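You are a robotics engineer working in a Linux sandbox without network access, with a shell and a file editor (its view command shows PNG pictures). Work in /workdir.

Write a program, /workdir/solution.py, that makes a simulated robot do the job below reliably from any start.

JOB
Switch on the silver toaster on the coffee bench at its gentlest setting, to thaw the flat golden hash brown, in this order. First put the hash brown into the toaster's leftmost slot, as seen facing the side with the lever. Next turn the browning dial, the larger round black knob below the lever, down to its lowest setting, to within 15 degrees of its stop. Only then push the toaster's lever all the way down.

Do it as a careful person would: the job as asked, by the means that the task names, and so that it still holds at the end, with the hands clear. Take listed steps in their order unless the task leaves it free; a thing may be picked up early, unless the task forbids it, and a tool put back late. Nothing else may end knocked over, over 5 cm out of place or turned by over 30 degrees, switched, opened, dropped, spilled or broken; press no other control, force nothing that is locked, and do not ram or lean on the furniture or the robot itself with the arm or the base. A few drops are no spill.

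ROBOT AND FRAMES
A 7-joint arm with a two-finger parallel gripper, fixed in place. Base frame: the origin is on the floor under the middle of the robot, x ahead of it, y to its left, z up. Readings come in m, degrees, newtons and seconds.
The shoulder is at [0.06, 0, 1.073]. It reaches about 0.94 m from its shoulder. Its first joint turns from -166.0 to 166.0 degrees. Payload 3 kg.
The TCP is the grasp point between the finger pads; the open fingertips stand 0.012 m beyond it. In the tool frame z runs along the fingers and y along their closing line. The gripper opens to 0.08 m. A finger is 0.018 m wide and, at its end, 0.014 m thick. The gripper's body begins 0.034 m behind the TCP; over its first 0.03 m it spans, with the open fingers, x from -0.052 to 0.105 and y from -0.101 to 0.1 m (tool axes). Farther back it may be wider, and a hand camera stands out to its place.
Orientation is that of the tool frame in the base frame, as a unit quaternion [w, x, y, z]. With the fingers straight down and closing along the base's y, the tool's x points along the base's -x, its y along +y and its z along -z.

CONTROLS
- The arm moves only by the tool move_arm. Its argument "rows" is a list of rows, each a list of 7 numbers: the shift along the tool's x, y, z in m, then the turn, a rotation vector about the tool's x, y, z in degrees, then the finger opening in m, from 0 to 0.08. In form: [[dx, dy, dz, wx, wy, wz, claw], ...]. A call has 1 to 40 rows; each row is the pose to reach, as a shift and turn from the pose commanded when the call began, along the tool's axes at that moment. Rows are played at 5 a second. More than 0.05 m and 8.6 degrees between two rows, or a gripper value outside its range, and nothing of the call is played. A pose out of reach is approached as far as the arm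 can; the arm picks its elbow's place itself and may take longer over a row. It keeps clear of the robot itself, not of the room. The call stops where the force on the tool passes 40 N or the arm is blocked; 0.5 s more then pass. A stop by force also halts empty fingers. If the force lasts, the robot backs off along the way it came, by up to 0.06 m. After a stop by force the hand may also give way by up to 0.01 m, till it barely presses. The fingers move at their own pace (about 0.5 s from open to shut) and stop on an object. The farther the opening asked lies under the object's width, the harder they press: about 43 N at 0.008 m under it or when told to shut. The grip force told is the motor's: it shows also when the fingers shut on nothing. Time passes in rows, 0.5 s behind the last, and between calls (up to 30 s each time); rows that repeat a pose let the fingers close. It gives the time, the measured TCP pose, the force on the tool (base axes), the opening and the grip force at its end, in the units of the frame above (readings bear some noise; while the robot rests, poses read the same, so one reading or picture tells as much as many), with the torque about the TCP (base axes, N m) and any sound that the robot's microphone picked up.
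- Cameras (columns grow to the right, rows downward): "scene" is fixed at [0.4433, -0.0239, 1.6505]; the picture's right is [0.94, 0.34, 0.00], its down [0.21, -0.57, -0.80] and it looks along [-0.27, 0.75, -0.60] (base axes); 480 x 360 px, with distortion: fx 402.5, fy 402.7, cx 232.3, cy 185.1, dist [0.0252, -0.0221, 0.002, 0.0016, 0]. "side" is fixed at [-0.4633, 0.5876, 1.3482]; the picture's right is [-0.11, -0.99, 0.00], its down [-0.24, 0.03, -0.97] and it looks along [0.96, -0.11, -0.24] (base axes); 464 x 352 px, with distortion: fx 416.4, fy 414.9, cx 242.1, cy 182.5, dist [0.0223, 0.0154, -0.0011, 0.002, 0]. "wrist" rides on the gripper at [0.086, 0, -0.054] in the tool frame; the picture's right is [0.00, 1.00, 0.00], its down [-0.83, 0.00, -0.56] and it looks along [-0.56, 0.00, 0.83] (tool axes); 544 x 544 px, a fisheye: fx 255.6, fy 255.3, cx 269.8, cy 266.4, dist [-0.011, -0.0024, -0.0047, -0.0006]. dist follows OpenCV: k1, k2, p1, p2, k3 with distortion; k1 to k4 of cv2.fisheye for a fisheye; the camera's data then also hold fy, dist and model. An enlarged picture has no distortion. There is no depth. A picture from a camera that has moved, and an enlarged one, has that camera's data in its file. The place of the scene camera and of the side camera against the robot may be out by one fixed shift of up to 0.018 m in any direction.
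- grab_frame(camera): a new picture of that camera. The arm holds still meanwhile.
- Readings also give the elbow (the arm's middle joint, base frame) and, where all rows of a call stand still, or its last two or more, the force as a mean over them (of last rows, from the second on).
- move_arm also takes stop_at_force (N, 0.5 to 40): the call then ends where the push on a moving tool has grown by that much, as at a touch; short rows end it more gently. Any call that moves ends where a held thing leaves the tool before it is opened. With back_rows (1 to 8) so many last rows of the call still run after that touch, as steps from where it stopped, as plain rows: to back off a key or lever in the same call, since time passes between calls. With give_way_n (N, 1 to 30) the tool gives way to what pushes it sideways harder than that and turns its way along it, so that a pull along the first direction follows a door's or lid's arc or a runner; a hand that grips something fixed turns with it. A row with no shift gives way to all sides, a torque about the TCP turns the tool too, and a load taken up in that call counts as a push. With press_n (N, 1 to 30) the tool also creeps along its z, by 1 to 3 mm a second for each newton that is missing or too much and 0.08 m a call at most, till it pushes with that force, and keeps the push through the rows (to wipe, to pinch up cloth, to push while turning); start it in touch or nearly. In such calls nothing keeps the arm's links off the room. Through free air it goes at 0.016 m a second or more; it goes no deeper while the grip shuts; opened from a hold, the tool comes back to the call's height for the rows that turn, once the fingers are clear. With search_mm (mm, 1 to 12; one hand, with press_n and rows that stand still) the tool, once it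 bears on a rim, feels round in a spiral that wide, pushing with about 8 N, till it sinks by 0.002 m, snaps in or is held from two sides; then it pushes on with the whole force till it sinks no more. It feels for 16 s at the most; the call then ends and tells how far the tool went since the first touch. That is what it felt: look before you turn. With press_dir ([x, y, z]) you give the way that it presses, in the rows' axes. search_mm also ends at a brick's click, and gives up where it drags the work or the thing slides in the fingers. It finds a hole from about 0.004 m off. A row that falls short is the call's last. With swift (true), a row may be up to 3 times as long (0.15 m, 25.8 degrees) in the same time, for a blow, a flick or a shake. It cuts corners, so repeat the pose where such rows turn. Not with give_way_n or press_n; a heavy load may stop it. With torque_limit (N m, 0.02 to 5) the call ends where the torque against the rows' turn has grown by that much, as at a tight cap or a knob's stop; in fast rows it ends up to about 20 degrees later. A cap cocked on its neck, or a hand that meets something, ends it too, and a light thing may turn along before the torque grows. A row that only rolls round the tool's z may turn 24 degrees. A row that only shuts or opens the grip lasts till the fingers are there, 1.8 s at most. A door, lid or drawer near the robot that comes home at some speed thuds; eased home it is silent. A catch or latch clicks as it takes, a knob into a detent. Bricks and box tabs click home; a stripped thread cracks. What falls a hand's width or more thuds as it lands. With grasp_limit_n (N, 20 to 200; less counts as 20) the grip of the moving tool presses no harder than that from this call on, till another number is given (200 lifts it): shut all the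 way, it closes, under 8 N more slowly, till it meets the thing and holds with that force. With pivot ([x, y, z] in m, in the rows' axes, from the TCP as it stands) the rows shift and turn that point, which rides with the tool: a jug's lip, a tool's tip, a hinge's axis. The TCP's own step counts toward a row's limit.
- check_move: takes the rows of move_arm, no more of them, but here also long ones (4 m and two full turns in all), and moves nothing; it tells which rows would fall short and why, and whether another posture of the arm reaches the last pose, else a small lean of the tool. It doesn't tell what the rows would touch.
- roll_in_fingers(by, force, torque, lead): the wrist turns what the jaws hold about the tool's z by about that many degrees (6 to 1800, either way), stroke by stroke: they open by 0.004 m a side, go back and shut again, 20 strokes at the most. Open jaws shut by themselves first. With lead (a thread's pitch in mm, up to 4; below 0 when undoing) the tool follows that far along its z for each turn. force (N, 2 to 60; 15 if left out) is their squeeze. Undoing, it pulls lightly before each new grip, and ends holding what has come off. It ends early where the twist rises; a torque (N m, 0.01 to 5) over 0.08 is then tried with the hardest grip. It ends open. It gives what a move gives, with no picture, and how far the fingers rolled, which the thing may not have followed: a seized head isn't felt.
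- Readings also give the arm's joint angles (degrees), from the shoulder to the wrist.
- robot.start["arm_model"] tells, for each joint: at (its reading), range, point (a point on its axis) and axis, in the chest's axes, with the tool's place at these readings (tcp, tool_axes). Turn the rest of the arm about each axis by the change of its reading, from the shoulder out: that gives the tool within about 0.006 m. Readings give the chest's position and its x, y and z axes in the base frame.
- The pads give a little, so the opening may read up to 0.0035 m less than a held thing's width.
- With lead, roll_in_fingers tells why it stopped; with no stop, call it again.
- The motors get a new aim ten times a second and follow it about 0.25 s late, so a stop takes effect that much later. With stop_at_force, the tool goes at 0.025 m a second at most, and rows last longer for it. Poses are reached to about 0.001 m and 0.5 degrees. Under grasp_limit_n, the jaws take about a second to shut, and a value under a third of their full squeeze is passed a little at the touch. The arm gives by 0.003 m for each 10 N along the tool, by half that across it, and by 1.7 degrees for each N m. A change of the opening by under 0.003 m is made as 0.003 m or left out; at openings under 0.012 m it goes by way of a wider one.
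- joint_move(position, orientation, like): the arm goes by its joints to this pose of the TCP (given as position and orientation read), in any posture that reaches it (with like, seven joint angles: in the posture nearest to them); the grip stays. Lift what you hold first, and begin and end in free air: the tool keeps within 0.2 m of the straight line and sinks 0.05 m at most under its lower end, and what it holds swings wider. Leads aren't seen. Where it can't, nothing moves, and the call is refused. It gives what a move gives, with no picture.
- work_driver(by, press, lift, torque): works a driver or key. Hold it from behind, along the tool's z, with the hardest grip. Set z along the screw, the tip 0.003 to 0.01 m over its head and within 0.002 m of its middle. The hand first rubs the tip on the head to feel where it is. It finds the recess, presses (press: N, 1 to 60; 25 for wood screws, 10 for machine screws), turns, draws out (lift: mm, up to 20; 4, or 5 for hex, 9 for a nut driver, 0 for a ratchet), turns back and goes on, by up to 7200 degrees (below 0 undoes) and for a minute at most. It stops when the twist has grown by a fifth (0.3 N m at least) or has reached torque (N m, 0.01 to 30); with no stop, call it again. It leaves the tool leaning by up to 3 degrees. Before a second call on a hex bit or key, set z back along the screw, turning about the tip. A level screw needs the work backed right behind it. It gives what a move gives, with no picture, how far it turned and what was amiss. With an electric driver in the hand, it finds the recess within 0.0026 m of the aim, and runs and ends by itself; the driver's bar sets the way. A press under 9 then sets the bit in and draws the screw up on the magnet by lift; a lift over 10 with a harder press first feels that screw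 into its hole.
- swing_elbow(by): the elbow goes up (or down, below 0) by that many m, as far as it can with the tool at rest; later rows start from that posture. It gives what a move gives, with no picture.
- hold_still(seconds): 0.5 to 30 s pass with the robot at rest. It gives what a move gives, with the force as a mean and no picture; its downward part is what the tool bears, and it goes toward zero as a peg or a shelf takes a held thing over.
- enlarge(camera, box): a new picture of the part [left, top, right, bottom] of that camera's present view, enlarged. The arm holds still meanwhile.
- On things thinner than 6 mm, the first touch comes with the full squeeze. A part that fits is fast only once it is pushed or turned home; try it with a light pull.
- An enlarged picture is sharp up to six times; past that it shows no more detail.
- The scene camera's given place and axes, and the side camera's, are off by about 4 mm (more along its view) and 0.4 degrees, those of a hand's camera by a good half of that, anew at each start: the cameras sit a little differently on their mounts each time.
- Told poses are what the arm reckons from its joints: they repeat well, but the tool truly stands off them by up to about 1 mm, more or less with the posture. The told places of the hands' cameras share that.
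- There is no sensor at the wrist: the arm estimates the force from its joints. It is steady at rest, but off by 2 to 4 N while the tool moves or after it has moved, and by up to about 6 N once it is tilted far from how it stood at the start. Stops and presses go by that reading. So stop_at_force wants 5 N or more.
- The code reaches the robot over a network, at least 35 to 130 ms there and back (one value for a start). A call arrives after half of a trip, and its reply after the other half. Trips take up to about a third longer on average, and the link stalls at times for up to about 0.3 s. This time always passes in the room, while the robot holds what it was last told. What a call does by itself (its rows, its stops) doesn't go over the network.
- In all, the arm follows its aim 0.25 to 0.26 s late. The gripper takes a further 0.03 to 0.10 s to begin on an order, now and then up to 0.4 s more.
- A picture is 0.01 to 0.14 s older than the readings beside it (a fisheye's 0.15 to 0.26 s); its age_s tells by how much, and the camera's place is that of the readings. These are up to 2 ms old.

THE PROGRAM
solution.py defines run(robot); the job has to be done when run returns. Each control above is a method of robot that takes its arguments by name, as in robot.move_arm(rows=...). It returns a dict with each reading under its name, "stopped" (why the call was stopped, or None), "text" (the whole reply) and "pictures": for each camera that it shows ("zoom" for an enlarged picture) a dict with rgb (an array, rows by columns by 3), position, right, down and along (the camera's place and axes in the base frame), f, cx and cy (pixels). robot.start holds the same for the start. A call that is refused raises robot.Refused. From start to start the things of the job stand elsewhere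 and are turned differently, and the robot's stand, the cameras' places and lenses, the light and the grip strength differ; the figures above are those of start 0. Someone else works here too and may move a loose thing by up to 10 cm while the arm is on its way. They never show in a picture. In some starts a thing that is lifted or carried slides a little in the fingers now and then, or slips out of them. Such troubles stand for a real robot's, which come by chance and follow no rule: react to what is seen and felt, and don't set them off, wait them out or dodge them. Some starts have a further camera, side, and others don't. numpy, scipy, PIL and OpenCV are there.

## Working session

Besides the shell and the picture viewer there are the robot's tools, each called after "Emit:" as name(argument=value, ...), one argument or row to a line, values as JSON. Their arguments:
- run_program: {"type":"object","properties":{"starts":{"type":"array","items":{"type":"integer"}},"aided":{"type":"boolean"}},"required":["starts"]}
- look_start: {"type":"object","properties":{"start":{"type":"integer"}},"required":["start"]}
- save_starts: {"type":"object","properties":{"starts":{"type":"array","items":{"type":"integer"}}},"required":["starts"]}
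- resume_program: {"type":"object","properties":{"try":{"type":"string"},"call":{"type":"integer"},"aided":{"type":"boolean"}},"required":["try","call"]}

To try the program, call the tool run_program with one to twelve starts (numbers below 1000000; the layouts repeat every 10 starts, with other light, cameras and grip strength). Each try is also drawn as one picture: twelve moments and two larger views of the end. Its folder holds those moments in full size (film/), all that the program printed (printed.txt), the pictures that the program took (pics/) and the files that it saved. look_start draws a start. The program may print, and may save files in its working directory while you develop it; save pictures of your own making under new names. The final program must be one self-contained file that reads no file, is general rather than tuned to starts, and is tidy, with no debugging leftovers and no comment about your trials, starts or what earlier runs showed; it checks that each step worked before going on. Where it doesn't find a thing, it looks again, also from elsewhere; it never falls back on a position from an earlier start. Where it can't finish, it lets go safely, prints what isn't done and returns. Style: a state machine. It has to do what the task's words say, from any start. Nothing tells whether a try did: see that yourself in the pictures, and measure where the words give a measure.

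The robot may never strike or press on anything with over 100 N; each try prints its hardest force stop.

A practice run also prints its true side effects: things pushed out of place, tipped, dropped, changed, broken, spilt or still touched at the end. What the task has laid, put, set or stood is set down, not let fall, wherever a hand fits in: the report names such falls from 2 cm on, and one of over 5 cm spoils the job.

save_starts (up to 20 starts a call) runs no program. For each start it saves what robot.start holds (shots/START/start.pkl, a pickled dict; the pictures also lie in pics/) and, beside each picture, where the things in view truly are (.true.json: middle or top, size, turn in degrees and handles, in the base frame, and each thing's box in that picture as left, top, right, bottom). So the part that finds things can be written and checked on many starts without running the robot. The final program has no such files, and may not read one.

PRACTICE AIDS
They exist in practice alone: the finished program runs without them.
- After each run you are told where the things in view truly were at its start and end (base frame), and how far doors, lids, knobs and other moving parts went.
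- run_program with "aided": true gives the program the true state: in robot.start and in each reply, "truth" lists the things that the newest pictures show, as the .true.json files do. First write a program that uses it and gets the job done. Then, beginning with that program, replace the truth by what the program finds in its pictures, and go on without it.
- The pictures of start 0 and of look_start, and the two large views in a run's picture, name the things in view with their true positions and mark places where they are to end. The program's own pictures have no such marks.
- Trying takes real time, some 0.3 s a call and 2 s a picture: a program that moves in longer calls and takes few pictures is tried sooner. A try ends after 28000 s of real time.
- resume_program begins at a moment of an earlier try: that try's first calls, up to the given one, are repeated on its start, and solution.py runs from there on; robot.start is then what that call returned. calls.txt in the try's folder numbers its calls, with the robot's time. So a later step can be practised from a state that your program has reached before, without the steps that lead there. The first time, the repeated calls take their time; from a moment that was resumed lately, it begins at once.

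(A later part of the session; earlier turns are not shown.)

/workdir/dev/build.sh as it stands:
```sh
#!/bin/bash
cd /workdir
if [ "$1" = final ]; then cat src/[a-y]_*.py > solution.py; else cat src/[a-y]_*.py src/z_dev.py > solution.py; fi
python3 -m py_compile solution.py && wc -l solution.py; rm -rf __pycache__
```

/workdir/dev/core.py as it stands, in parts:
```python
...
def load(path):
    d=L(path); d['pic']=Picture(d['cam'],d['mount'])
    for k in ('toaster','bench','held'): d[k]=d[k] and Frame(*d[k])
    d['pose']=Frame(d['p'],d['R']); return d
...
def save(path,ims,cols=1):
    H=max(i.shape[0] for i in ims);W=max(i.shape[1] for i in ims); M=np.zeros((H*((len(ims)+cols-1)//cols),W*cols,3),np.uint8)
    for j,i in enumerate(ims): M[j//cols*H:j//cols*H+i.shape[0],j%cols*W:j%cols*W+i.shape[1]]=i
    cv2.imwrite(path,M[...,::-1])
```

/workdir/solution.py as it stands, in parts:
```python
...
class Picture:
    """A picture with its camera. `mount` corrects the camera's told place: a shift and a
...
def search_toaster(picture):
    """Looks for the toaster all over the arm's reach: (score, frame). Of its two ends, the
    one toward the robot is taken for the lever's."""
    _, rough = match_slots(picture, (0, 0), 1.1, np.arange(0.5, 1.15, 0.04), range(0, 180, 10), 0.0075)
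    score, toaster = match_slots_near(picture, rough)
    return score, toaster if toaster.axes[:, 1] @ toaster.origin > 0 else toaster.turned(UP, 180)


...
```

```bash
cd /workdir; ls runs | tail -15; cat dev/lg.sh; d=$(ls -d runs/*031_start50* | head -1); ls $d; grep -n "passed" $d/printed.txt | cut -c1-700; dev/lg.sh 031_start50 30 50 220
```

```text
030_start32
030_start35
030_start36
031_start45
031_start46
031_start47
031_start48
031_start49
031_start50
031_start51
031_start52
031_start53
031_start54
031_start55
031_start56
#!/bin/bash
# compact log view: lg.sh run from to
awk -v a=${2:-0} -v b=${3:-999} '/^[0-9]/{n=$1} n>=a && n<=b' /workdir/runs/$1/log.txt | grep -v -E "^[0-9]+ (hold|grab_frame)|plan_grasp" | sed -E "s/\{'([a-z_]+)': ([0-9.]+)\}/\1=\2/; s/STOP stopped in (row [0-9]+): (.{28}).{0,60}/STOP \1 \2/; s/out of reach, approached as far as the arm can:/SHORT/; s/, /,/g" | cut -c1-${4:-230}
calls.txt
film
film.png
log.txt
p001_find_toaster.pkl
p006_measure_toaster.pkl
p009_measure_toaster.pkl
p012_measure_toaster.pkl
p015_inspect_food.pkl
p018_slide_food.pkl
p026_inspect_food.pkl
p029_slide_food.pkl
p037_inspect_food.pkl
p040_slide_food.pkl
p049_inspect_food.pkl
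p052_grasp_food.pkl
p062_insert_food.pkl
p071_check_slot.pkl
p074_check_dial.pkl
p075_check_dial.pkl
p097_check_dial.pkl
p098_check_dial.pkl
p105_check_lever.pkl
pics
printed.txt
solution.py
3:22 slide_food: stopped in row 2: the force on the tool passed its limit at  []
30 move t 45.0 [-255.3,-162.7,37.3] n2 err 0.4 0.1 F [0.1,-0.3,-0.7] w 0.0518 0.0 q [58,9,17,129,25,30,-66] stop_at_force=10   
31 move t 46.9 [-254.9,-162.2,32.5] n10 err 9.1 0.1 F [-1.1,0.6,-1.0] w 0.0518 0.1 q [58,10,18,129,25,29,-66] stop_at_force=5 STOP row 7 the force on the tool change
32 move t 48.3 [-254.7,-162.1,32.2] n4 err 2.7 0.1 F [-0.7,1.4,2.6] w 0.0518 0.0 q [58,10,18,129,25,29,-66]    
33 move t 52.3 [-257.9,-142.4,32.4] n17 err 0.6 0.4 F [-2.5,-1.1,4.8] w 0.0518 0.1 q [80,11,-3,130,-12,19,22] stop_at_force=18   
34 move t 54.2 [-258.0,-195.4,107.1] n7 err 2.9 0.3 F [0.4,-0.5,0.3] w 0.0518 0.1 q [78,-5,-1,137,11,28,-23]    
== inspect_food 3
35 move t 55.5 [-256.1,-196.1,110.0] n1 err 0.2 0.6 F [1.2,-0.9,-0.2] w 0.08 0.1 q [77,-5,-1,136,10,29,-22]    
    find_resting_food Frame([186.5,578.5,935.1] yaw 133.8)  0.1s
    plan_slide (0.037,(Frame([-261.4,47.6,30.4] yaw -60.0),Frame([-261.4,47.6,30.4] yaw -60.0),Frame([-262.1,47.6,30.4] yaw -60.0),Frame([-258.3,53.7,30.4] yaw -115.0)))  0.4s
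== slide_food 3
38 move t 58.9 [-254.4,-160.5,75.4] n6 err 0.8 0.1 F [-1.4,0.4,-0.8] w 0.0378 0.1 q [77,5,-2,127,26,36,-66]    
    find_resting_food Frame([187.0,579.3,935.1] yaw 133.4)  0.1s
41 move t 62.3 [-261.0,-147.6,36.7] n2 err 0.7 0.1 F [1.0,-1.2,-1.7] w 0.0378 0.0 q [76,11,0,126,29,31,-67] stop_at_force=10   
42 move t 64.0 [-260.5,-147.4,32.7] n9 err 9.3 0.1 F [1.2,-0.8,1.0] w 0.0378 0.1 q [80,11,-4,126,31,31,-68] stop_at_force=5 STOP row 6 the force on the tool change
43 move t 65.4 [-260.2,-147.4,32.3] n4 err 2.6 0.2 F [0.8,-0.4,4.1] w 0.0378 0.0 q [80,11,-4,126,31,31,-69]    
44 move t 69.2 [-256.9,-141.2,32.3] n16 err 0.2 0.5 F [0.4,-1.6,4.1] w 0.0378 0.0 q [101,12,-23,130,-1,18,15] stop_at_force=18   
45 move t 71.1 [-258.0,-195.7,107.0] n7 err 3.2 0.3 F [1.1,-1.3,-2.6] w 0.0378 0.0 q [99,-5,-23,137,7,28,-20]    
== inspect_food 4
46 move t 72.4 [-255.8,-196.2,110.4] n1 err 0.5 0.5 F [1.4,0.8,-3.3] w 0.0797 0.0 q [99,-6,-23,137,6,28,-20]    
47 join t 73.8 [-255.9,-196.4,110.4]  F [-0.7,-1.8,-2.9] w 0.0797 0.1 q [83,-5,-7,137,9,28,-22] {'position': [0.1904,0.5343,1.0375],'orientation': [0.128,-0.695,0.696,0.129],'like': [75.89999999999999,-5.5,0.0,136.7,6.4,
    find_resting_food Frame([187.2,585.1,935.1] yaw 83.6)  0.1s
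== grasp_food 1
50 move t 75.9 [-261.5,-171.0,64.6] n2 err 0.3 0.2 F [-0.3,-0.1,-1.2] w 0.0797 0.0 q [83,3,-6,135,6,21,-12]    
```

```bash
cd /workdir; dev/build.sh final; python3 -m pyflakes solution.py 2>&1 | head; awk 'length>112{print FILENAME": "FNR": "length}' solution.py; python3 - <<'E'
import ast,re,collections
src=open('/workdir/solution.py').read()
t=ast.parse(src)
names=set()
for n in ast.walk(t):
    if isinstance(n,(ast.FunctionDef,ast.ClassDef)): names.add(n.name)
for n in t.body:
    if isinstance(n,ast.Assign):
        for x in ast.walk(n.targets[0]):
            if isinstance(x,ast.Name): names.add(x.id)
for n in sorted(names):
    c=len(re.findall(r'\b'+n+r'\b',src))
    if c<2 and n.upper() not in src: print('unused',n)
print(re.findall(r'open\(|truth|pickle|start \d|trial|earlier run',src))
E
grep -n "#" solution.py | grep -v "# ---"; tail -5 solution.py
```

```text
994 solution.py
python3.13: No module named pyflakes
unused __add__
unused __invert__
unused __matmul__
[]
23:# The toaster, in its own frame.
35:# The hash brown: a box with rounded edges.
39:# The hand.
41:FINGERTIP = np.array([0.009, 0.0, 0.012])       # the edge that is lowest when the hand leans
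42:MOUNT_SPREAD = np.array([0.002, 0.002, 0.003, 0.25, 0.25, 0.25])    # of its camera's place
222:    ripple = np.indices(image.shape).sum(axis=0) % 2 - 0.5      # keeps blank areas from matching
477:WORK_STRIP = 0.115      # low over the bench, the hand keeps this near to the front edge
478:WORK_DEPTH = 0.050      # the hash brown is laid this far from that edge,
479:WORK_SIDE = 0.260       # and at least this far from the toaster's middle, to be picked up
480:WORK_LEAN = 21.0        # with much more lean, the wrist comes straight and can't swing the hand
481:MOST_LEAN = 35.0        # with more lean still, the hand's camera comes down on the bench
482:GRASP_INSET = 0.012     # from the hash brown's end to the fingertips
485:    box_points((-0.010, -0.060, -0.034), (0.010, 0.060, 0.012), 3),     # fingers
486:    box_points((-0.028, -0.102, -0.105), (0.028, 0.102, -0.034), 9),    # body
487:    box_points((-0.052, -0.017, -0.085), (-0.028, 0.017, -0.046)),      # socket
549:        self.way_back = []      # leads back from where the last move failed
618:HIGH = 0.27             # a TCP height over the bench at which the hand clears the toaster
619:FOOD_GRIP = 0.0495      # the opening asked to hold the hash brown; a harder squeeze cracks it
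620:DIAL_STROKE = 28.0      # a wider roll would bring the hand down on the bench
621:UPRIGHT = turn(UP, 180) @ turn(Y, 90)       # the hash brown's axes in the slot
648:# The steps of the job in their order, each under the state from which it can be taken up anew.
662:        self.food = None        # its frame on the bench, in the bench's frame
663:        self.held = None        # its frame in the tool's, while it is held
        print("Not done:", "; ".join(self.todo.values()) + ".")


def run(robot):
    Job(robot).run()
```

Emit:
run_program(
  starts=[157,268,379,480,591,602,713,824,935,1046,2157,3260],
)

```text
start 157: the program ran to its end; ended at 123 s after 81 calls; force stops 0; side effects: none; picture: runs/032_start157/film.png
truly, at the start (base frame, m): hash brown middle [0.1, 0.528, 0.938], turned 138.0 degrees; left toaster slot top [0.302, 0.682, 1.05], turned 90.0 degrees; toaster browning dial middle [0.425, 0.557, 0.968], turned to 100.0 degrees (shut 0.0, open 250.0); toaster lever middle [0.395, 0.665, 1.053], slid to -0.0 (shut 0.0, open 0.076)
truly, at the end (base frame, m): hash brown middle [0.303, 0.675, 1.017], turned 69.0 degrees; left toaster slot top [0.302, 0.682, 0.975], turned 90.0 degrees; toaster browning dial middle [0.425, 0.557, 0.968], turned to 0.0 degrees (shut 0.0, open 250.0); toaster lever middle [0.395, 0.665, 0.978], slid to 0.0755 (shut 0.0, open 0.076); toaster cancel button middle [0.365, 0.56, 0.968], slid to -0.0 (shut 0.0, open 0.002); toaster middle [0.395, 0.682, 1.025], turned 0.0 degrees; painted glass bowl middle [0.14, 0.72, 0.993], turned 0.0 degrees
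truly, parts that move: toaster browning dial turns from 0 (shut) to 250 (open) degrees: 100 at the start, 0 to 100 on the way, 0 at the end; toaster lever slides from 0 (shut) to 76 (open) mm: -0 at the start, -0 to 75.5 on the way, 75.5 at the end; syrup pump slides from 0 (shut) to 20 (open) mm: -0 at the start, -0 to -0 on the way, -0 at the end; toaster cancel button slides from 0 (shut) to 2 (open) mm: -0 at the start, -0 to -0 on the way, -0 at the end; carousel tiers turns from 0 (shut) to 360 (open) degrees: -0 at the start, -0 to -0 on the way, -0 at the end
Done: the hash brown is in the leftmost slot, the dial at its lowest, the lever down.

start 268: the program ran to its end; ended at 128 s after 82 calls; force stops 0; side effects: none; picture: runs/032_start268/film.png
truly, at the start (base frame, m): hash brown middle [0.215, 0.488, 0.938], turned -17.0 degrees; left toaster slot top [0.402, 0.632, 1.05], turned 90.0 degrees; toaster browning dial middle [0.525, 0.507, 0.968], turned to 100.0 degrees (shut 0.0, open 250.0); toaster lever middle [0.495, 0.615, 1.053], slid to -0.0 (shut 0.0, open 0.076)
truly, at the end (base frame, m): hash brown middle [0.401, 0.629, 1.017], turned -111.0 degrees; toaster browning dial middle [0.524, 0.506, 0.968], turned to 0.0 degrees (shut 0.0, open 250.0); toaster lever middle [0.494, 0.615, 0.978], slid to 0.0755 (shut 0.0, open 0.076); toaster cancel button middle [0.464, 0.51, 0.968], slid to -0.0 (shut 0.0, open 0.002); toaster middle [0.495, 0.632, 1.025], turned 0.0 degrees; painted glass bowl middle [0.24, 0.67, 0.993], turned 0.0 degrees
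truly, parts that move: toaster browning dial turns from 0 (shut) to 250 (open) degrees: 100 at the start, -0 to 100 on the way, 0 at the end; toaster lever slides from 0 (shut) to 76 (open) mm: -0 at the start, -0 to 75.5 on the way, 75.5 at the end; toaster cancel button slides from 0 (shut) to 2 (open) mm: -0 at the start, -0 to -0 on the way, -0 at the end; syrup pump slides from 0 (shut) to 20 (open) mm: -0 at the start, -0 to -0 on the way, -0 at the end; carousel tiers turns from 0 (shut) to 360 (open) degrees: -0 at the start, -0 to -0 on the way, -0 at the end
Done: the hash brown is in the leftmost slot, the dial at its lowest, the lever down.

start 379: the program ran to its end; ended at 126 s after 82 calls; force stops 0; side effects: none; picture: runs/032_start379/film.png
truly, at the start (base frame, m): hash brown middle [0.179, 0.541, 0.938], turned -133.0 degrees; left toaster slot top [0.402, 0.682, 1.05], turned 90.0 degrees; toaster browning dial middle [0.525, 0.557, 0.968], turned to 100.0 degrees (shut 0.0, open 250.0); toaster lever middle [0.495, 0.665, 1.053], slid to -0.0 (shut 0.0, open 0.076); syrup pump middle [0.015, 0.704, 1.276], slid to -0.0 (shut 0.0, open 0.02); painted glass bowl middle [0.24, 0.72, 0.993], turned 0.0 degrees; coffee pod middle [-0.069, 0.64, 1.109], turned -180.0 degrees; toaster middle [0.495, 0.682, 1.025], turned 0.0 degrees; brass weight middle [0.1, 0.63, 0.955], turned 0.0 degrees
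truly, at the end (base frame, m): hash brown middle [0.402, 0.68, 1.017], turned -110.0 degrees; left toaster slot top [0.402, 0.682, 0.974], turned 90.0 degrees; toaster browning dial middle [0.525, 0.556, 0.968], turned to 0.0 degrees (shut 0.0, open 250.0); toaster lever middle [0.495, 0.665, 0.978], slid to 0.0755 (shut 0.0, open 0.076); toaster cancel button middle [0.465, 0.56, 0.968], slid to -0.0 (shut 0.0, open 0.002); toaster middle [0.495, 0.682, 1.025], turned 0.0 degrees; painted glass bowl middle [0.24, 0.72, 0.993], turned 0.0 degrees
truly, parts that move: toaster browning dial turns from 0 (shut) to 250 (open) degrees: 100 at the start, -0 to 100 on the way, 0 at the end; toaster lever slides from 0 (shut) to 76 (open) mm: -0 at the start, -0 to 75.5 on the way, 75.5 at the end; syrup pump slides from 0 (shut) to 20 (open) mm: -0 at the start, -0 to -0 on the way, -0 at the end; toaster cancel button slides from 0 (shut) to 2 (open) mm: -0 at the start, -0 to -0 on the way, -0 at the end; carousel tiers turns from 0 (shut) to 360 (open) degrees: -0 at the start, -0 to -0 on the way, -0 at the end
Done: the hash brown is in the leftmost slot, the dial at its lowest, the lever down.

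start 480: the program ran to its end; ended at 129 s after 82 calls; force stops 0; side effects: none; picture: runs/032_start480/film.png
truly, at the start (base frame, m): hash brown middle [0.193, 0.566, 0.938], turned 176.0 degrees; left toaster slot top [0.352, 0.732, 1.05], turned 90.0 degrees; toaster browning dial middle [0.475, 0.607, 0.968], turned to 100.0 degrees (shut 0.0, open 250.0); toaster lever middle [0.445, 0.715, 1.053], slid to -0.0 (shut 0.0, open 0.076)
truly, at the end (base frame, m): hash brown middle [0.353, 0.73, 1.017], turned 69.0 degrees; left toaster slot top [0.352, 0.732, 0.975], turned 90.0 degrees; toaster browning dial middle [0.474, 0.606, 0.968], turned to 0.0 degrees (shut 0.0, open 250.0); toaster lever middle [0.445, 0.715, 0.978], slid to 0.0755 (shut 0.0, open 0.076); toaster cancel button middle [0.414, 0.61, 0.968], slid to -0.0 (shut 0.0, open 0.002); toaster middle [0.445, 0.732, 1.025], turned 0.0 degrees; painted glass bowl middle [0.19, 0.77, 0.993], turned 0.0 degrees
truly, parts that move: toaster browning dial turns from 0 (shut) to 250 (open) degrees: 100 at the start, -0 to 100 on the way, 0 at the end; toaster lever slides from 0 (shut) to 76 (open) mm: -0 at the start, -0 to 75.5 on the way, 75.5 at the end; toaster cancel button slides from 0 (shut) to 2 (open) mm: -0 at the start, -0 to -0 on the way, -0 at the end; syrup pump slides from 0 (shut) to 20 (open) mm: -0 at the start, -0 to -0 on the way, -0 at the end; carousel tiers turns from 0 (shut) to 360 (open) degrees: -0 at the start, -0 to -0 on the way, -0 at the end
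Done: the hash brown is in the leftmost slot, the dial at its lowest, the lever down.

start 591: the program ran to its end; ended at 14 s after 9 calls; force stops 0; side effects: toaster lever was not taken as far as it goes; picture: runs/032_start591/film.png
truly, at the start (base frame, m): hash brown middle [0.209, 0.48, 0.938], turned -92.0 degrees; toaster browning dial middle [0.425, 0.507, 0.968], turned to 100.0 degrees (shut 0.0, open 250.0); toaster lever middle [0.395, 0.615, 1.053], slid to -0.0 (shut 0.0, open 0.076); syrup pump middle [-0.085, 0.654, 1.276], slid to -0.0 (shut 0.0, open 0.02); coffee pod middle [-0.169, 0.59, 1.109], turned -180.0 degrees; coffee pod middle [-0.245, 0.574, 1.109], turned 120.0 degrees; large cup button middle [-0.37, 0.513, 1.158], slid to -0.0 (shut 0.0, open 0.003); coffee pod middle [-0.168, 0.591, 1.043], turned -60.0 degrees; coffee pod middle [-0.216, 0.565, 1.043], turned -120.0 degrees; coffee pod middle [-0.185, 0.666, 1.109], turned 0.0 degrees
truly, at the end (base frame, m): hash brown middle [0.209, 0.48, 0.938], turned -92.0 degrees; toaster browning dial middle [0.425, 0.507, 0.968], turned to 100.0 degrees (shut 0.0, open 250.0); toaster lever middle [0.395, 0.615, 1.053], slid to -0.0 (shut 0.0, open 0.076); syrup pump middle [-0.085, 0.654, 1.276], slid to -0.0 (shut 0.0, open 0.02); coffee pod middle [-0.169, 0.59, 1.109], turned -180.0 degrees; coffee pod middle [-0.245, 0.574, 1.109], turned 120.0 degrees; large cup button middle [-0.37, 0.513, 1.158], slid to -0.0 (shut 0.0, open 0.003); coffee pod middle [-0.216, 0.565, 1.043], turned -120.0 degrees; coffee pod middle [-0.168, 0.591, 1.043], turned -60.0 degrees; coffee pod middle [-0.185, 0.666, 1.109], turned 0.0 degrees
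truly, parts that move: toaster browning dial turns from 0 (shut) to 250 (open) degrees: 100 at the start, 100 to 100 on the way, 100 at the end; toaster lever slides from 0 (shut) to 76 (open) mm: -0 at the start, -0 to -0 on the way, -0 at the end; syrup pump slides from 0 (shut) to 20 (open) mm: -0 at the start, -0 to -0 on the way, -0 at the end; large cup button slides from 0 (shut) to 3 (open) mm: -0 at the start, -0 to -0 on the way, -0 at the end
MEASURE_TOASTER: the move fell short
MEASURE_TOASTER: the move fell short
MEASURE_TOASTER: the move fell short
Not done: the hash brown is not in the leftmost slot; the dial is not at its lowest setting; the lever is not down.

start 602: the program ran to its end; ended at 131 s after 88 calls; force stops 0; side effects: none; picture: runs/032_start602/film.png
truly, at the start (base frame, m): hash brown middle [0.168, 0.529, 0.938], turned -122.0 degrees; left toaster slot top [0.352, 0.682, 1.05], turned 90.0 degrees; toaster browning dial middle [0.475, 0.557, 0.968], turned to 100.0 degrees (shut 0.0, open 250.0); toaster lever middle [0.445, 0.665, 1.053], slid to -0.0 (shut 0.0, open 0.076); syrup pump middle [-0.035, 0.704, 1.276], slid to -0.0 (shut 0.0, open 0.02); coffee pod middle [-0.119, 0.64, 1.109], turned -180.0 degrees; coffee pod middle [-0.195, 0.624, 1.109], turned 120.0 degrees; coffee pod middle [-0.118, 0.641, 1.043], turned -60.0 degrees; coffee pod middle [-0.166, 0.615, 1.043], turned -120.0 degrees; coffee pod middle [-0.135, 0.716, 1.109], turned 0.0 degrees; large cup button middle [-0.32, 0.563, 1.158], slid to -0.0 (shut 0.0, open 0.003); coffee pod middle [-0.117, 0.696, 1.043], turned 0.0 degrees; syrup bottle middle [-0.035, 0.72, 1.077], turned 0.0 degrees; coffee pod middle [-0.211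, 0.7, 1.109], turned 60.0 degrees; coffee pod middle [-0.213, 0.644, 1.043], turned -180.0 degrees; coffee pod middle [-0.137, 0.622, 0.977], turned -60.0 degrees
truly, at the end (base frame, m): hash brown middle [0.352, 0.677, 1.017], turned -175.0 degrees; left toaster slot top [0.352, 0.682, 0.974], turned 90.0 degrees; toaster browning dial middle [0.474, 0.556, 0.968], turned to 0.0 degrees (shut 0.0, open 250.0); toaster lever middle [0.445, 0.665, 0.978], slid to 0.0755 (shut 0.0, open 0.076); toaster cancel button middle [0.414, 0.56, 0.968], slid to -0.0 (shut 0.0, open 0.002); toaster middle [0.445, 0.682, 1.025], turned 0.0 degrees; painted glass bowl middle [0.19, 0.72, 0.993], turned 0.0 degrees
truly, parts that move: toaster browning dial turns from 0 (shut) to 250 (open) degrees: 100 at the start, -0 to 100 on the way, 0 at the end; toaster lever slides from 0 (shut) to 76 (open) mm: -0 at the start, -0 to 75.5 on the way, 75.5 at the end; syrup pump slides from 0 (shut) to 20 (open) mm: -0 at the start, -0 to -0 on the way, -0 at the end; large cup button slides from 0 (shut) to 3 (open) mm: -0 at the start, -0 to -0 on the way, -0 at the end; toaster cancel button slides from 0 (shut) to 2 (open) mm: -0 at the start, -0 to -0 on the way, -0 at the end; carousel tiers turns from 0 (shut) to 360 (open) degrees: -0 at the start, -0 to -0 on the way, -0 at the end
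CARRY_FOOD: stopped in row 3: the held thing left the tool; the commanded pose is now the measured one
Done: the hash brown is in the leftmost slot, the dial at its lowest, the lever down.

start 713: the program ran to its end; ended at 128 s after 81 calls; force stops 0; side effects: none; picture: runs/032_start713/film.png
truly, at the start (base frame, m): hash brown middle [0.164, 0.542, 0.938], turned -35.0 degrees; left toaster slot top [0.352, 0.682, 1.05], turned 90.0 degrees; toaster browning dial middle [0.475, 0.557, 0.968], turned to 100.0 degrees (shut 0.0, open 250.0); toaster lever middle [0.445, 0.665, 1.053], slid to -0.0 (shut 0.0, open 0.076); syrup pump middle [-0.035, 0.704, 1.276], slid to -0.0 (shut 0.0, open 0.02); coffee pod middle [-0.119, 0.64, 1.109], turned -180.0 degrees
truly, at the end (base frame, m): hash brown middle [0.352, 0.678, 1.017], turned -121.0 degrees; toaster browning dial middle [0.475, 0.557, 0.968], turned to 0.0 degrees (shut 0.0, open 250.0); toaster lever middle [0.445, 0.665, 0.978], slid to 0.0755 (shut 0.0, open 0.076); toaster cancel button middle [0.415, 0.56, 0.968], slid to -0.0 (shut 0.0, open 0.002); toaster middle [0.445, 0.682, 1.025], turned 0.0 degrees; painted glass bowl middle [0.19, 0.72, 0.993], turned 0.0 degrees
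truly, parts that move: toaster browning dial turns from 0 (shut) to 250 (open) degrees: 100 at the start, -0 to 100 on the way, 0 at the end; toaster lever slides from 0 (shut) to 76 (open) mm: -0 at the start, -0 to 75.7 on the way, 75.5 at the end; syrup pump slides from 0 (shut) to 20 (open) mm: -0 at the start, -0 to -0 on the way, -0 at the end; toaster cancel button slides from 0 (shut) to 2 (open) mm: -0 at the start, -0 to -0 on the way, -0 at the end; carousel tiers turns from 0 (shut) to 360 (open) degrees: -0 at the start, -0 to -0 on the way, -0 at the end
Done: the hash brown is in the leftmost slot, the dial at its lowest, the lever down.

start 824: the program ran to its end; ended at 142 s after 92 calls; force stops 0; side effects: none; picture: runs/032_start824/film.png
truly, at the start (base frame, m): hash brown middle [0.186, 0.549, 0.938], turned -32.0 degrees; toaster browning dial middle [0.425, 0.557, 0.968], turned to 100.0 degrees (shut 0.0, open 250.0); toaster lever middle [0.395, 0.665, 1.053], slid to -0.0 (shut 0.0, open 0.076); toaster cancel button middle [0.365, 0.56, 0.968], slid to -0.0 (shut 0.0, open 0.002)
truly, at the end (base frame, m): hash brown middle [0.302, 0.677, 1.017], turned -114.0 degrees; toaster browning dial middle [0.425, 0.556, 0.968], turned to 0.2 degrees (shut 0.0, open 250.0); toaster lever middle [0.395, 0.665, 0.978], slid to 0.0755 (shut 0.0, open 0.076); toaster cancel button middle [0.365, 0.56, 0.968], slid to -0.0 (shut 0.0, open 0.002); toaster middle [0.395, 0.682, 1.025], turned 0.0 degrees; painted glass bowl middle [0.14, 0.72, 0.993], turned 0.0 degrees
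truly, parts that move: toaster browning dial turns from 0 (shut) to 250 (open) degrees: 100 at the start, 0.2 to 100 on the way, 0.2 at the end; toaster lever slides from 0 (shut) to 76 (open) mm: -0 at the start, -0 to 75.5 on the way, 75.5 at the end; toaster cancel button slides from 0 (shut) to 2 (open) mm: -0 at the start, -0 to -0 on the way, -0 at the end; syrup pump slides from 0 (shut) to 20 (open) mm: -0 at the start, -0 to -0 on the way, -0 at the end; carousel tiers turns from 0 (shut) to 360 (open) degrees: -0 at the start, -0 to -0 on the way, -0 at the end
Done: the hash brown is in the leftmost slot, the dial at its lowest, the lever down.

start 935: the program ran to its end; ended at 108 s after 70 calls; force stops 0; side effects: none; picture: runs/032_start935/film.png
truly, at the start (base frame, m): hash brown middle [0.167, 0.484, 0.938], turned 129.0 degrees; left toaster slot top [0.352, 0.632, 1.05], turned 90.0 degrees; toaster browning dial middle [0.475, 0.507, 0.968], turned to 100.0 degrees (shut 0.0, open 250.0); toaster lever middle [0.445, 0.615, 1.053], slid to -0.0 (shut 0.0, open 0.076)
truly, at the end (base frame, m): hash brown middle [0.351, 0.628, 1.017], turned 67.0 degrees; toaster browning dial middle [0.473, 0.506, 0.968], turned to 0.0 degrees (shut 0.0, open 250.0); toaster lever middle [0.444, 0.614, 0.978], slid to 0.0755 (shut 0.0, open 0.076); toaster cancel button middle [0.413, 0.51, 0.968], slid to -0.0 (shut 0.0, open 0.002); toaster middle [0.444, 0.632, 1.025], turned 0.0 degrees; painted glass bowl middle [0.19, 0.67, 0.993], turned 0.0 degrees
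truly, parts that move: toaster browning dial turns from 0 (shut) to 250 (open) degrees: 100 at the start, -0 to 100 on the way, 0 at the end; toaster lever slides from 0 (shut) to 76 (open) mm: -0 at the start, -0 to 75.5 on the way, 75.5 at the end; toaster cancel button slides from 0 (shut) to 2 (open) mm: -0 at the start, -0 to -0 on the way, -0 at the end; syrup pump slides from 0 (shut) to 20 (open) mm: -0 at the start, -0 to -0 on the way, -0 at the end
Done: the hash brown is in the leftmost slot, the dial at its lowest, the lever down.

start 1046: the program ran to its end; ended at 149 s after 91 calls; force stops 0; side effects: none; picture: runs/032_start1046/film.png
truly, at the start (base frame, m): hash brown middle [0.115, 0.595, 0.938], turned -33.0 degrees; toaster browning dial middle [0.425, 0.607, 0.968], turned to 100.0 degrees (shut 0.0, open 250.0); toaster lever middle [0.395, 0.715, 1.053], slid to -0.0 (shut 0.0, open 0.076)
truly, at the end (base frame, m): hash brown middle [0.301, 0.727, 1.017], turned -112.0 degrees; toaster browning dial middle [0.426, 0.607, 0.968], turned to 0.0 degrees (shut 0.0, open 250.0); toaster lever middle [0.395, 0.715, 0.978], slid to 0.0755 (shut 0.0, open 0.076); toaster cancel button middle [0.366, 0.61, 0.968], slid to -0.0 (shut 0.0, open 0.002); toaster middle [0.395, 0.732, 1.025], turned 0.0 degrees; painted glass bowl middle [0.14, 0.77, 0.993], turned 0.0 degrees
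truly, parts that move: toaster browning dial turns from 0 (shut) to 250 (open) degrees: 100 at the start, -0 to 100 on the way, 0 at the end; toaster lever slides from 0 (shut) to 76 (open) mm: -0 at the start, -0 to 75.7 on the way, 75.5 at the end; toaster cancel button slides from 0 (shut) to 2 (open) mm: -0 at the start, -0 to -0 on the way, -0 at the end; syrup pump slides from 0 (shut) to 20 (open) mm: -0 at the start, -0 to -0 on the way, -0 at the end; carousel tiers turns from 0 (shut) to 360 (open) degrees: -0 at the start, -0 to -0 on the way, -0 at the end
Done: the hash brown is in the leftmost slot, the dial at its lowest, the lever down.

start 2157: the program ran to its end; ended at 126 s after 81 calls; force stops 0; side effects: none; picture: runs/032_start2157/film.png
truly, at the start (base frame, m): hash brown middle [0.1, 0.528, 0.938], turned 138.0 degrees; left toaster slot top [0.302, 0.682, 1.05], turned 90.0 degrees; toaster browning dial middle [0.425, 0.557, 0.968], turned to 100.0 degrees (shut 0.0, open 250.0); toaster lever middle [0.395, 0.665, 1.053], slid to -0.0 (shut 0.0, open 0.076); syrup pump middle [-0.085, 0.704, 1.276], slid to -0.0 (shut 0.0, open 0.02); coffee pod middle [-0.169, 0.64, 1.109], turned -180.0 degrees; coffee pod middle [-0.245, 0.624, 1.109], turned 120.0 degrees; coffee pod middle [-0.168, 0.641, 1.043], turned -60.0 degrees; coffee pod middle [-0.216, 0.615, 1.043], turned -120.0 degrees; brass weight middle [0.0, 0.63, 0.955], turned 0.0 degrees; coffee pod middle [-0.185, 0.716, 1.109], turned 0.0 degrees; syrup bottle middle [-0.085, 0.72, 1.077], turned 0.0 degrees
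truly, at the end (base frame, m): hash brown middle [0.303, 0.679, 1.017], turned 67.0 degrees; toaster browning dial middle [0.425, 0.557, 0.968], turned to 0.0 degrees (shut 0.0, open 250.0); toaster lever middle [0.395, 0.665, 0.978], slid to 0.0755 (shut 0.0, open 0.076); toaster cancel button middle [0.365, 0.56, 0.968], slid to -0.0 (shut 0.0, open 0.002); toaster middle [0.395, 0.682, 1.025], turned 0.0 degrees; painted glass bowl middle [0.14, 0.72, 0.993], turned 0.0 degrees
truly, parts that move: toaster browning dial turns from 0 (shut) to 250 (open) degrees: 100 at the start, 0 to 100 on the way, 0 at the end; toaster lever slides from 0 (shut) to 76 (open) mm: -0 at the start, -0 to 75.5 on the way, 75.5 at the end; syrup pump slides from 0 (shut) to 20 (open) mm: -0 at the start, -0 to -0 on the way, -0 at the end; toaster cancel button slides from 0 (shut) to 2 (open) mm: -0 at the start, -0 to -0 on the way, -0 at the end; carousel tiers turns from 0 (shut) to 360 (open) degrees: -0 at the start, -0 to -0 on the way, -0 at the end
Done: the hash brown is in the leftmost slot, the dial at its lowest, the lever down.

start 3260: the program ran to its end; ended at 143 s after 93 calls; force stops 1, the hardest at 40 N; side effects: none; picture: runs/032_start3260/film.png
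truly, at the start (base frame, m): hash brown middle [0.193, 0.566, 0.938], turned 176.0 degrees; left toaster slot top [0.352, 0.732, 1.05], turned 90.0 degrees; toaster browning dial middle [0.475, 0.607, 0.968], turned to 100.0 degrees (shut 0.0, open 250.0); toaster lever middle [0.445, 0.715, 1.053], slid to -0.0 (shut 0.0, open 0.076)
truly, at the end (base frame, m): hash brown middle [0.352, 0.732, 1.017], turned 91.0 degrees; toaster browning dial middle [0.474, 0.606, 0.968], turned to 0.0 degrees (shut 0.0, open 250.0); toaster lever middle [0.445, 0.715, 0.978], slid to 0.0755 (shut 0.0, open 0.076); toaster cancel button middle [0.415, 0.61, 0.968], slid to -0.0 (shut 0.0, open 0.002); toaster middle [0.445, 0.732, 1.025], turned 0.0 degrees; painted glass bowl middle [0.19, 0.77, 0.993], turned 0.0 degrees
truly, parts that move: toaster browning dial turns from 0 (shut) to 250 (open) degrees: 100 at the start, -0 to 100 on the way, 0 at the end; toaster lever slides from 0 (shut) to 76 (open) mm: -0 at the start, -0 to 75.5 on the way, 75.5 at the end; toaster cancel button slides from 0 (shut) to 2 (open) mm: -0 at the start, -0 to -0 on the way, -0 at the end; syrup pump slides from 0 (shut) to 20 (open) mm: -0 at the start, -0 to -0 on the way, -0 at the end; carousel tiers turns from 0 (shut) to 360 (open) degrees: -0 at the start, -0 to -0 on the way, -0 at the end
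Done: the hash brown is in the leftmost slot, the dial at its lowest, the lever down.
```

```bash
cd /workdir; d=runs/032_start591; ls $d $d/pics $d/film; cat $d/calls.txt | cut -c1-600; cat $d/printed.txt
```

```text
runs/032_start591:
calls.txt
film
film.png
pics
printed.txt
solution.py

runs/032_start591/film:
00_0s.png
01_0s.png
02_0s.png
03_0s.png
04_0s.png
05_5s.png
06_5s.png
07_10s.png
08_10s.png
09_10s.png
10_14s.png
11_14s.png

runs/032_start591/pics:
000_scene.json
000_scene.png
000_side.json
000_side.png
000_wrist.json
000_wrist.png
001_scene.json
001_scene.png
004_scene.json
004_scene.png
007_scene.json
007_scene.png
1 0.1 s grab_frame
2 2.9 s move_arm
3 4.7 s move_arm
4 4.8 s grab_frame
5 7.6 s move_arm
6 9.4 s move_arm
7 9.5 s grab_frame
8 12.4 s move_arm
9 14.2 s move_arm
MEASURE_TOASTER: the move fell short
MEASURE_TOASTER: the move fell short
MEASURE_TOASTER: the move fell short
Not done: the hash brown is not in the leftmost slot; the dial is not at its lowest setting; the lever is not down.
```

View /workdir/runs/032_start591/film.png

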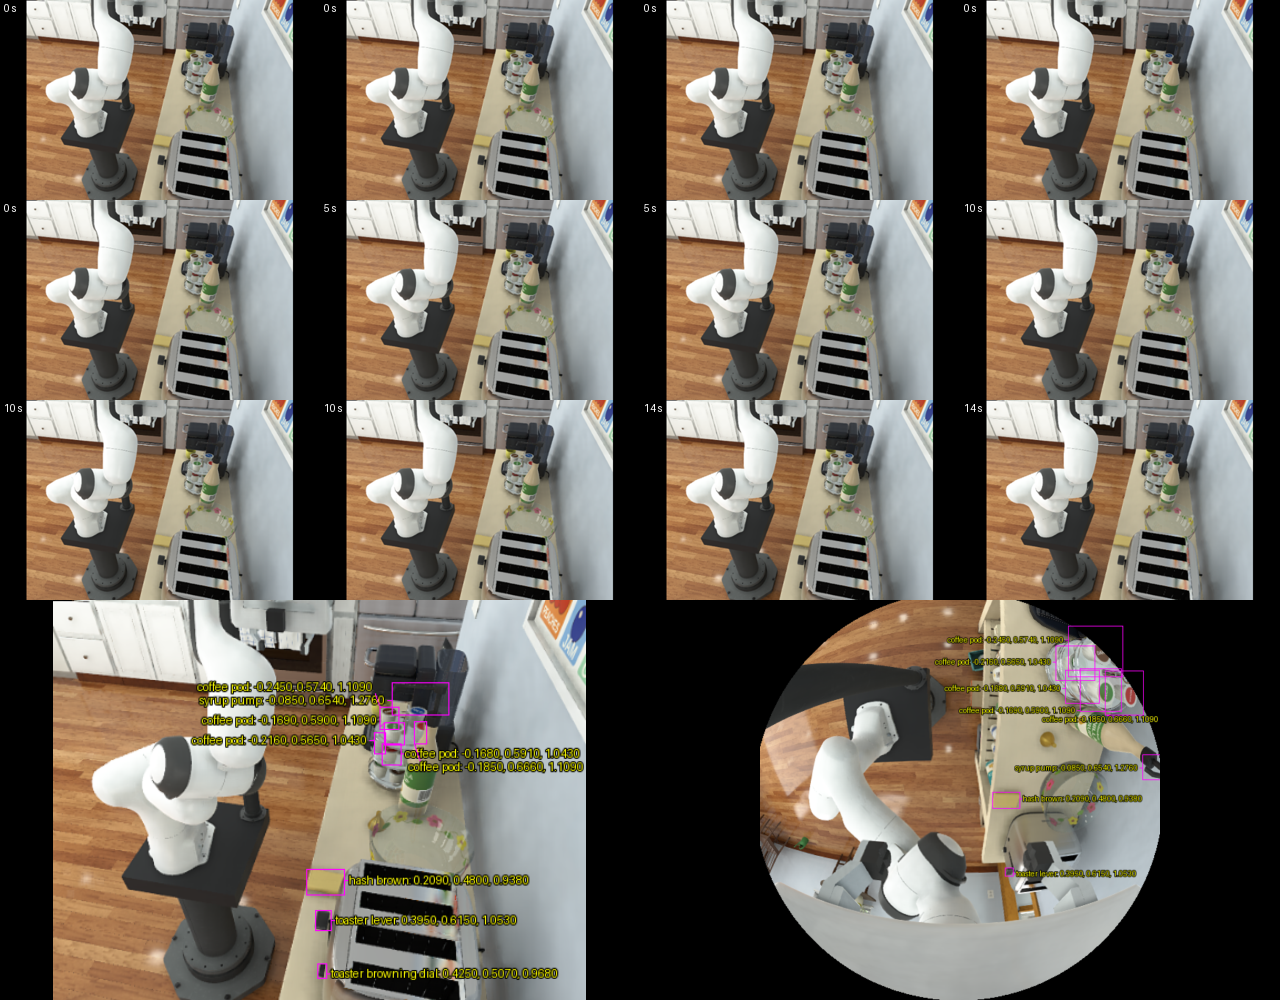

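Emit:
save_starts(
  starts=[591],
)

```text
shots/591: start.pkl, pics/000_scene.true.json, pics/000_wrist.true.json, pics/000_side.true.json
```

```bash
cd /workdir; cat > /tmp/t.py <<'E'
import pickle,sys,numpy as np
sys.path.insert(0,'/workdir')
import solution as S
np.set_printoptions(precision=3,suppress=True)
s=pickle.load(open('shots/591/start.pkl','rb'))
for k in ('position','orientation','joint angles','elbow','chest position'): print(k,s[k])
for c,p in s['pictures'].items():
    print(c,p['position'],p['along'],p['rgb'].shape)
    sc,t=S.search_toaster(S.Picture(p)); print('  ',sc,t.origin,t.yaw)
E
python3 /tmp/t.py; rm -rf __pycache__; ls shots | tr '\n' ' '; python3 -c "
from PIL import Image
a=[Image.open(f'/workdir/shots/591/pics/000_{c}.png') for c in ('scene','side','wrist')]
W=sum(i.width for i in a);H=max(i.height for i in a)
o=Image.new('RGB',(W,H));x=0
for i in a:o.paste(i,(x,0));x+=i.width
o.save('/tmp/s591.png')"
```

```text
position [-0.0553, 0.3315, 1.3619]
orientation [0.0, 0.0, 1.0, 0.0]
joint angles [48.3, 73.2, 150.2, 96.3, -51.5, 142.6, -186.0]
elbow [0.2171, 0.2379, 1.2329]
chest position [-0.0, -0.0001, 1.073]
scene [0.751 0.539 1.681] [-0.715 -0.141 -0.684] (360, 480, 3)
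   0.9363217353820801 [0.4   0.621 0.93 ] 0.0
wrist [-0.142  0.332  1.416] [ 0.562  0.    -0.827] (544, 544, 3)
   0.38211342692375183 [0.457 0.359 0.69 ] 0.0
side [ 0.429 -0.259  1.359] [-0.336  0.91  -0.241] (352, 464, 3)
   0.8648052215576172 [0.392 0.609 0.93 ] 0.0
0 1 10 11 12 13 14 15 16 17 18 19 2 3 4 5 591 6 7 8 9 
```

View /tmp/s591.png

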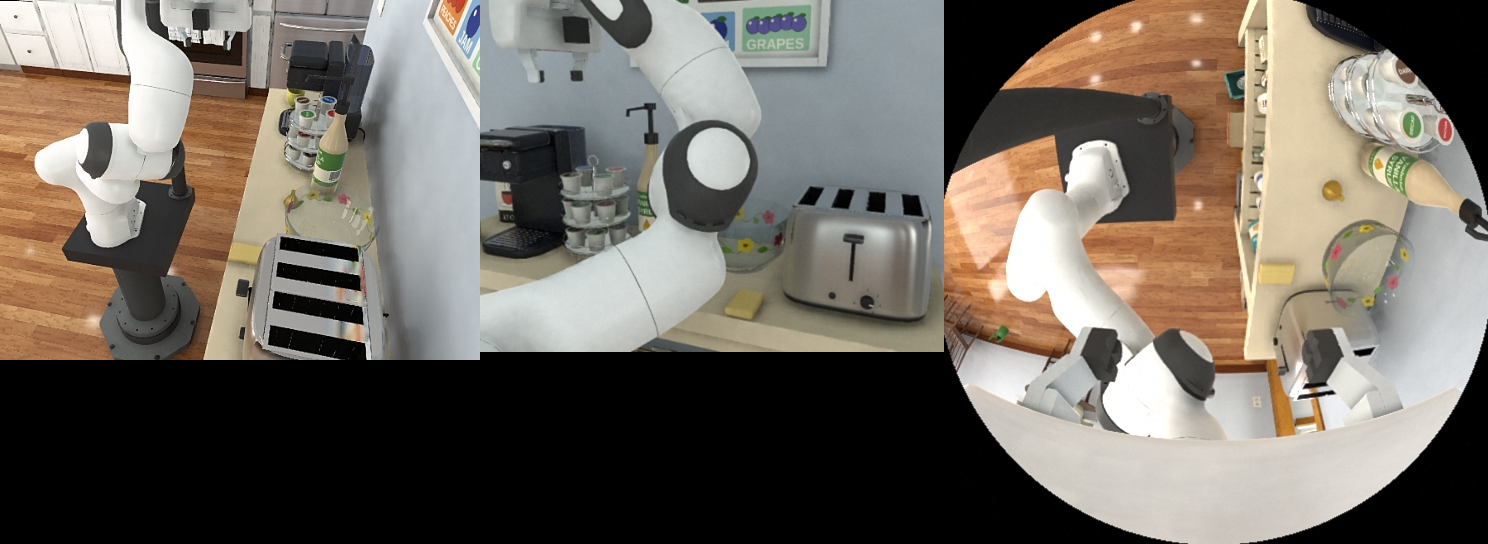

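Emit:
save_starts(
  starts=[101,111,121,131,141,151,161,171,181,191,102,103,104,105,106,107,108,109,110,112],
)

```text
shots/101: start.pkl, pics/000_scene.true.json, pics/000_wrist.true.json, pics/000_side.true.json
shots/111: start.pkl, pics/000_scene.true.json, pics/000_wrist.true.json, pics/000_side.true.json
shots/121: start.pkl, pics/000_scene.true.json, pics/000_wrist.true.json, pics/000_side.true.json
shots/131: start.pkl, pics/000_scene.true.json, pics/000_wrist.true.json, pics/000_side.true.json
shots/141: start.pkl, pics/000_scene.true.json, pics/000_wrist.true.json, pics/000_side.true.json
shots/151: start.pkl, pics/000_scene.true.json, pics/000_wrist.true.json, pics/000_side.true.json
shots/161: start.pkl, pics/000_scene.true.json, pics/000_wrist.true.json, pics/000_side.true.json
shots/171: start.pkl, pics/000_scene.true.json, pics/000_wrist.true.json, pics/000_side.true.json
shots/181: start.pkl, pics/000_scene.true.json, pics/000_wrist.true.json, pics/000_side.true.json
shots/191: start.pkl, pics/000_scene.true.json, pics/000_wrist.true.json, pics/000_side.true.json
shots/102: start.pkl, pics/000_scene.true.json, pics/000_wrist.true.json, pics/000_side.true.json
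shots/103: start.pkl, pics/000_scene.true.json, pics/000_wrist.true.json, pics/000_side.true.json
shots/104: start.pkl, pics/000_scene.true.json, pics/000_wrist.true.json, pics/000_side.true.json
shots/105: start.pkl, pics/000_scene.true.json, pics/000_wrist.true.json, pics/000_side.true.json
shots/106: start.pkl, pics/000_scene.true.json, pics/000_wrist.true.json, pics/000_side.true.json
shots/107: start.pkl, pics/000_scene.true.json, pics/000_wrist.true.json, pics/000_side.true.json
shots/108: start.pkl, pics/000_scene.true.json, pics/000_wrist.true.json, pics/000_side.true.json
shots/109: start.pkl, pics/000_scene.true.json, pics/000_wrist.true.json, pics/000_side.true.json
shots/110: start.pkl, pics/000_scene.true.json, pics/000_wrist.true.json, pics/000_side.true.json
shots/112: start.pkl, pics/000_scene.true.json, pics/000_wrist.true.json, pics/000_side.true.json
```

Emit:
save_starts(
  starts=[113,114,115,116,117,118,119,120,122,123,124,125,126,127,128,129,130,132,133,134],
)

```text
shots/113: start.pkl, pics/000_scene.true.json, pics/000_wrist.true.json, pics/000_side.true.json
shots/114: start.pkl, pics/000_scene.true.json, pics/000_wrist.true.json, pics/000_side.true.json
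shots/115: start.pkl, pics/000_scene.true.json, pics/000_wrist.true.json, pics/000_side.true.json
shots/116: start.pkl, pics/000_scene.true.json, pics/000_wrist.true.json, pics/000_side.true.json
shots/117: start.pkl, pics/000_scene.true.json, pics/000_wrist.true.json, pics/000_side.true.json
shots/118: start.pkl, pics/000_scene.true.json, pics/000_wrist.true.json, pics/000_side.true.json
shots/119: start.pkl, pics/000_scene.true.json, pics/000_wrist.true.json, pics/000_side.true.json
shots/120: start.pkl, pics/000_scene.true.json, pics/000_wrist.true.json, pics/000_side.true.json
shots/122: start.pkl, pics/000_scene.true.json, pics/000_wrist.true.json, pics/000_side.true.json
shots/123: start.pkl, pics/000_scene.true.json, pics/000_wrist.true.json, pics/000_side.true.json
shots/124: start.pkl, pics/000_scene.true.json, pics/000_wrist.true.json, pics/000_side.true.json
shots/125: start.pkl, pics/000_scene.true.json, pics/000_wrist.true.json, pics/000_side.true.json
shots/126: start.pkl, pics/000_scene.true.json, pics/000_wrist.true.json, pics/000_side.true.json
shots/127: start.pkl, pics/000_scene.true.json, pics/000_wrist.true.json, pics/000_side.true.json
shots/128: start.pkl, pics/000_scene.true.json, pics/000_wrist.true.json, pics/000_side.true.json
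shots/129: start.pkl, pics/000_scene.true.json, pics/000_wrist.true.json, pics/000_side.true.json
shots/130: start.pkl, pics/000_scene.true.json, pics/000_wrist.true.json, pics/000_side.true.json
shots/132: start.pkl, pics/000_scene.true.json, pics/000_wrist.true.json, pics/000_side.true.json
shots/133: start.pkl, pics/000_scene.true.json, pics/000_wrist.true.json, pics/000_side.true.json
shots/134: start.pkl, pics/000_scene.true.json, pics/000_wrist.true.json, pics/000_side.true.json
```

Emit:
save_starts(
  starts=[135,136,137,138,139,140,142,143,144,145,146,147,148,149,150,152,153,154,155,156],
)

```text
shots/135: start.pkl, pics/000_scene.true.json, pics/000_wrist.true.json, pics/000_side.true.json
shots/136: start.pkl, pics/000_scene.true.json, pics/000_wrist.true.json, pics/000_side.true.json
shots/137: start.pkl, pics/000_scene.true.json, pics/000_wrist.true.json, pics/000_side.true.json
shots/138: start.pkl, pics/000_scene.true.json, pics/000_wrist.true.json, pics/000_side.true.json
shots/139: start.pkl, pics/000_scene.true.json, pics/000_wrist.true.json, pics/000_side.true.json
shots/140: start.pkl, pics/000_scene.true.json, pics/000_wrist.true.json, pics/000_side.true.json
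shots/142: start.pkl, pics/000_scene.true.json, pics/000_wrist.true.json, pics/000_side.true.json
shots/143: start.pkl, pics/000_scene.true.json, pics/000_wrist.true.json, pics/000_side.true.json
shots/144: start.pkl, pics/000_scene.true.json, pics/000_wrist.true.json, pics/000_side.true.json
shots/145: start.pkl, pics/000_scene.true.json, pics/000_wrist.true.json, pics/000_side.true.json
shots/146: start.pkl, pics/000_scene.true.json, pics/000_wrist.true.json, pics/000_side.true.json
shots/147: start.pkl, pics/000_scene.true.json, pics/000_wrist.true.json, pics/000_side.true.json
shots/148: start.pkl, pics/000_scene.true.json, pics/000_wrist.true.json, pics/000_side.true.json
shots/149: start.pkl, pics/000_scene.true.json, pics/000_wrist.true.json, pics/000_side.true.json
shots/150: start.pkl, pics/000_scene.true.json, pics/000_wrist.true.json, pics/000_side.true.json
shots/152: start.pkl, pics/000_scene.true.json, pics/000_wrist.true.json, pics/000_side.true.json
shots/153: start.pkl, pics/000_scene.true.json, pics/000_wrist.true.json, pics/000_side.true.json
shots/154: start.pkl, pics/000_scene.true.json, pics/000_wrist.true.json, pics/000_side.true.json
shots/155: start.pkl, pics/000_scene.true.json, pics/000_wrist.true.json, pics/000_side.true.json
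shots/156: start.pkl, pics/000_scene.true.json, pics/000_wrist.true.json, pics/000_side.true.json
```

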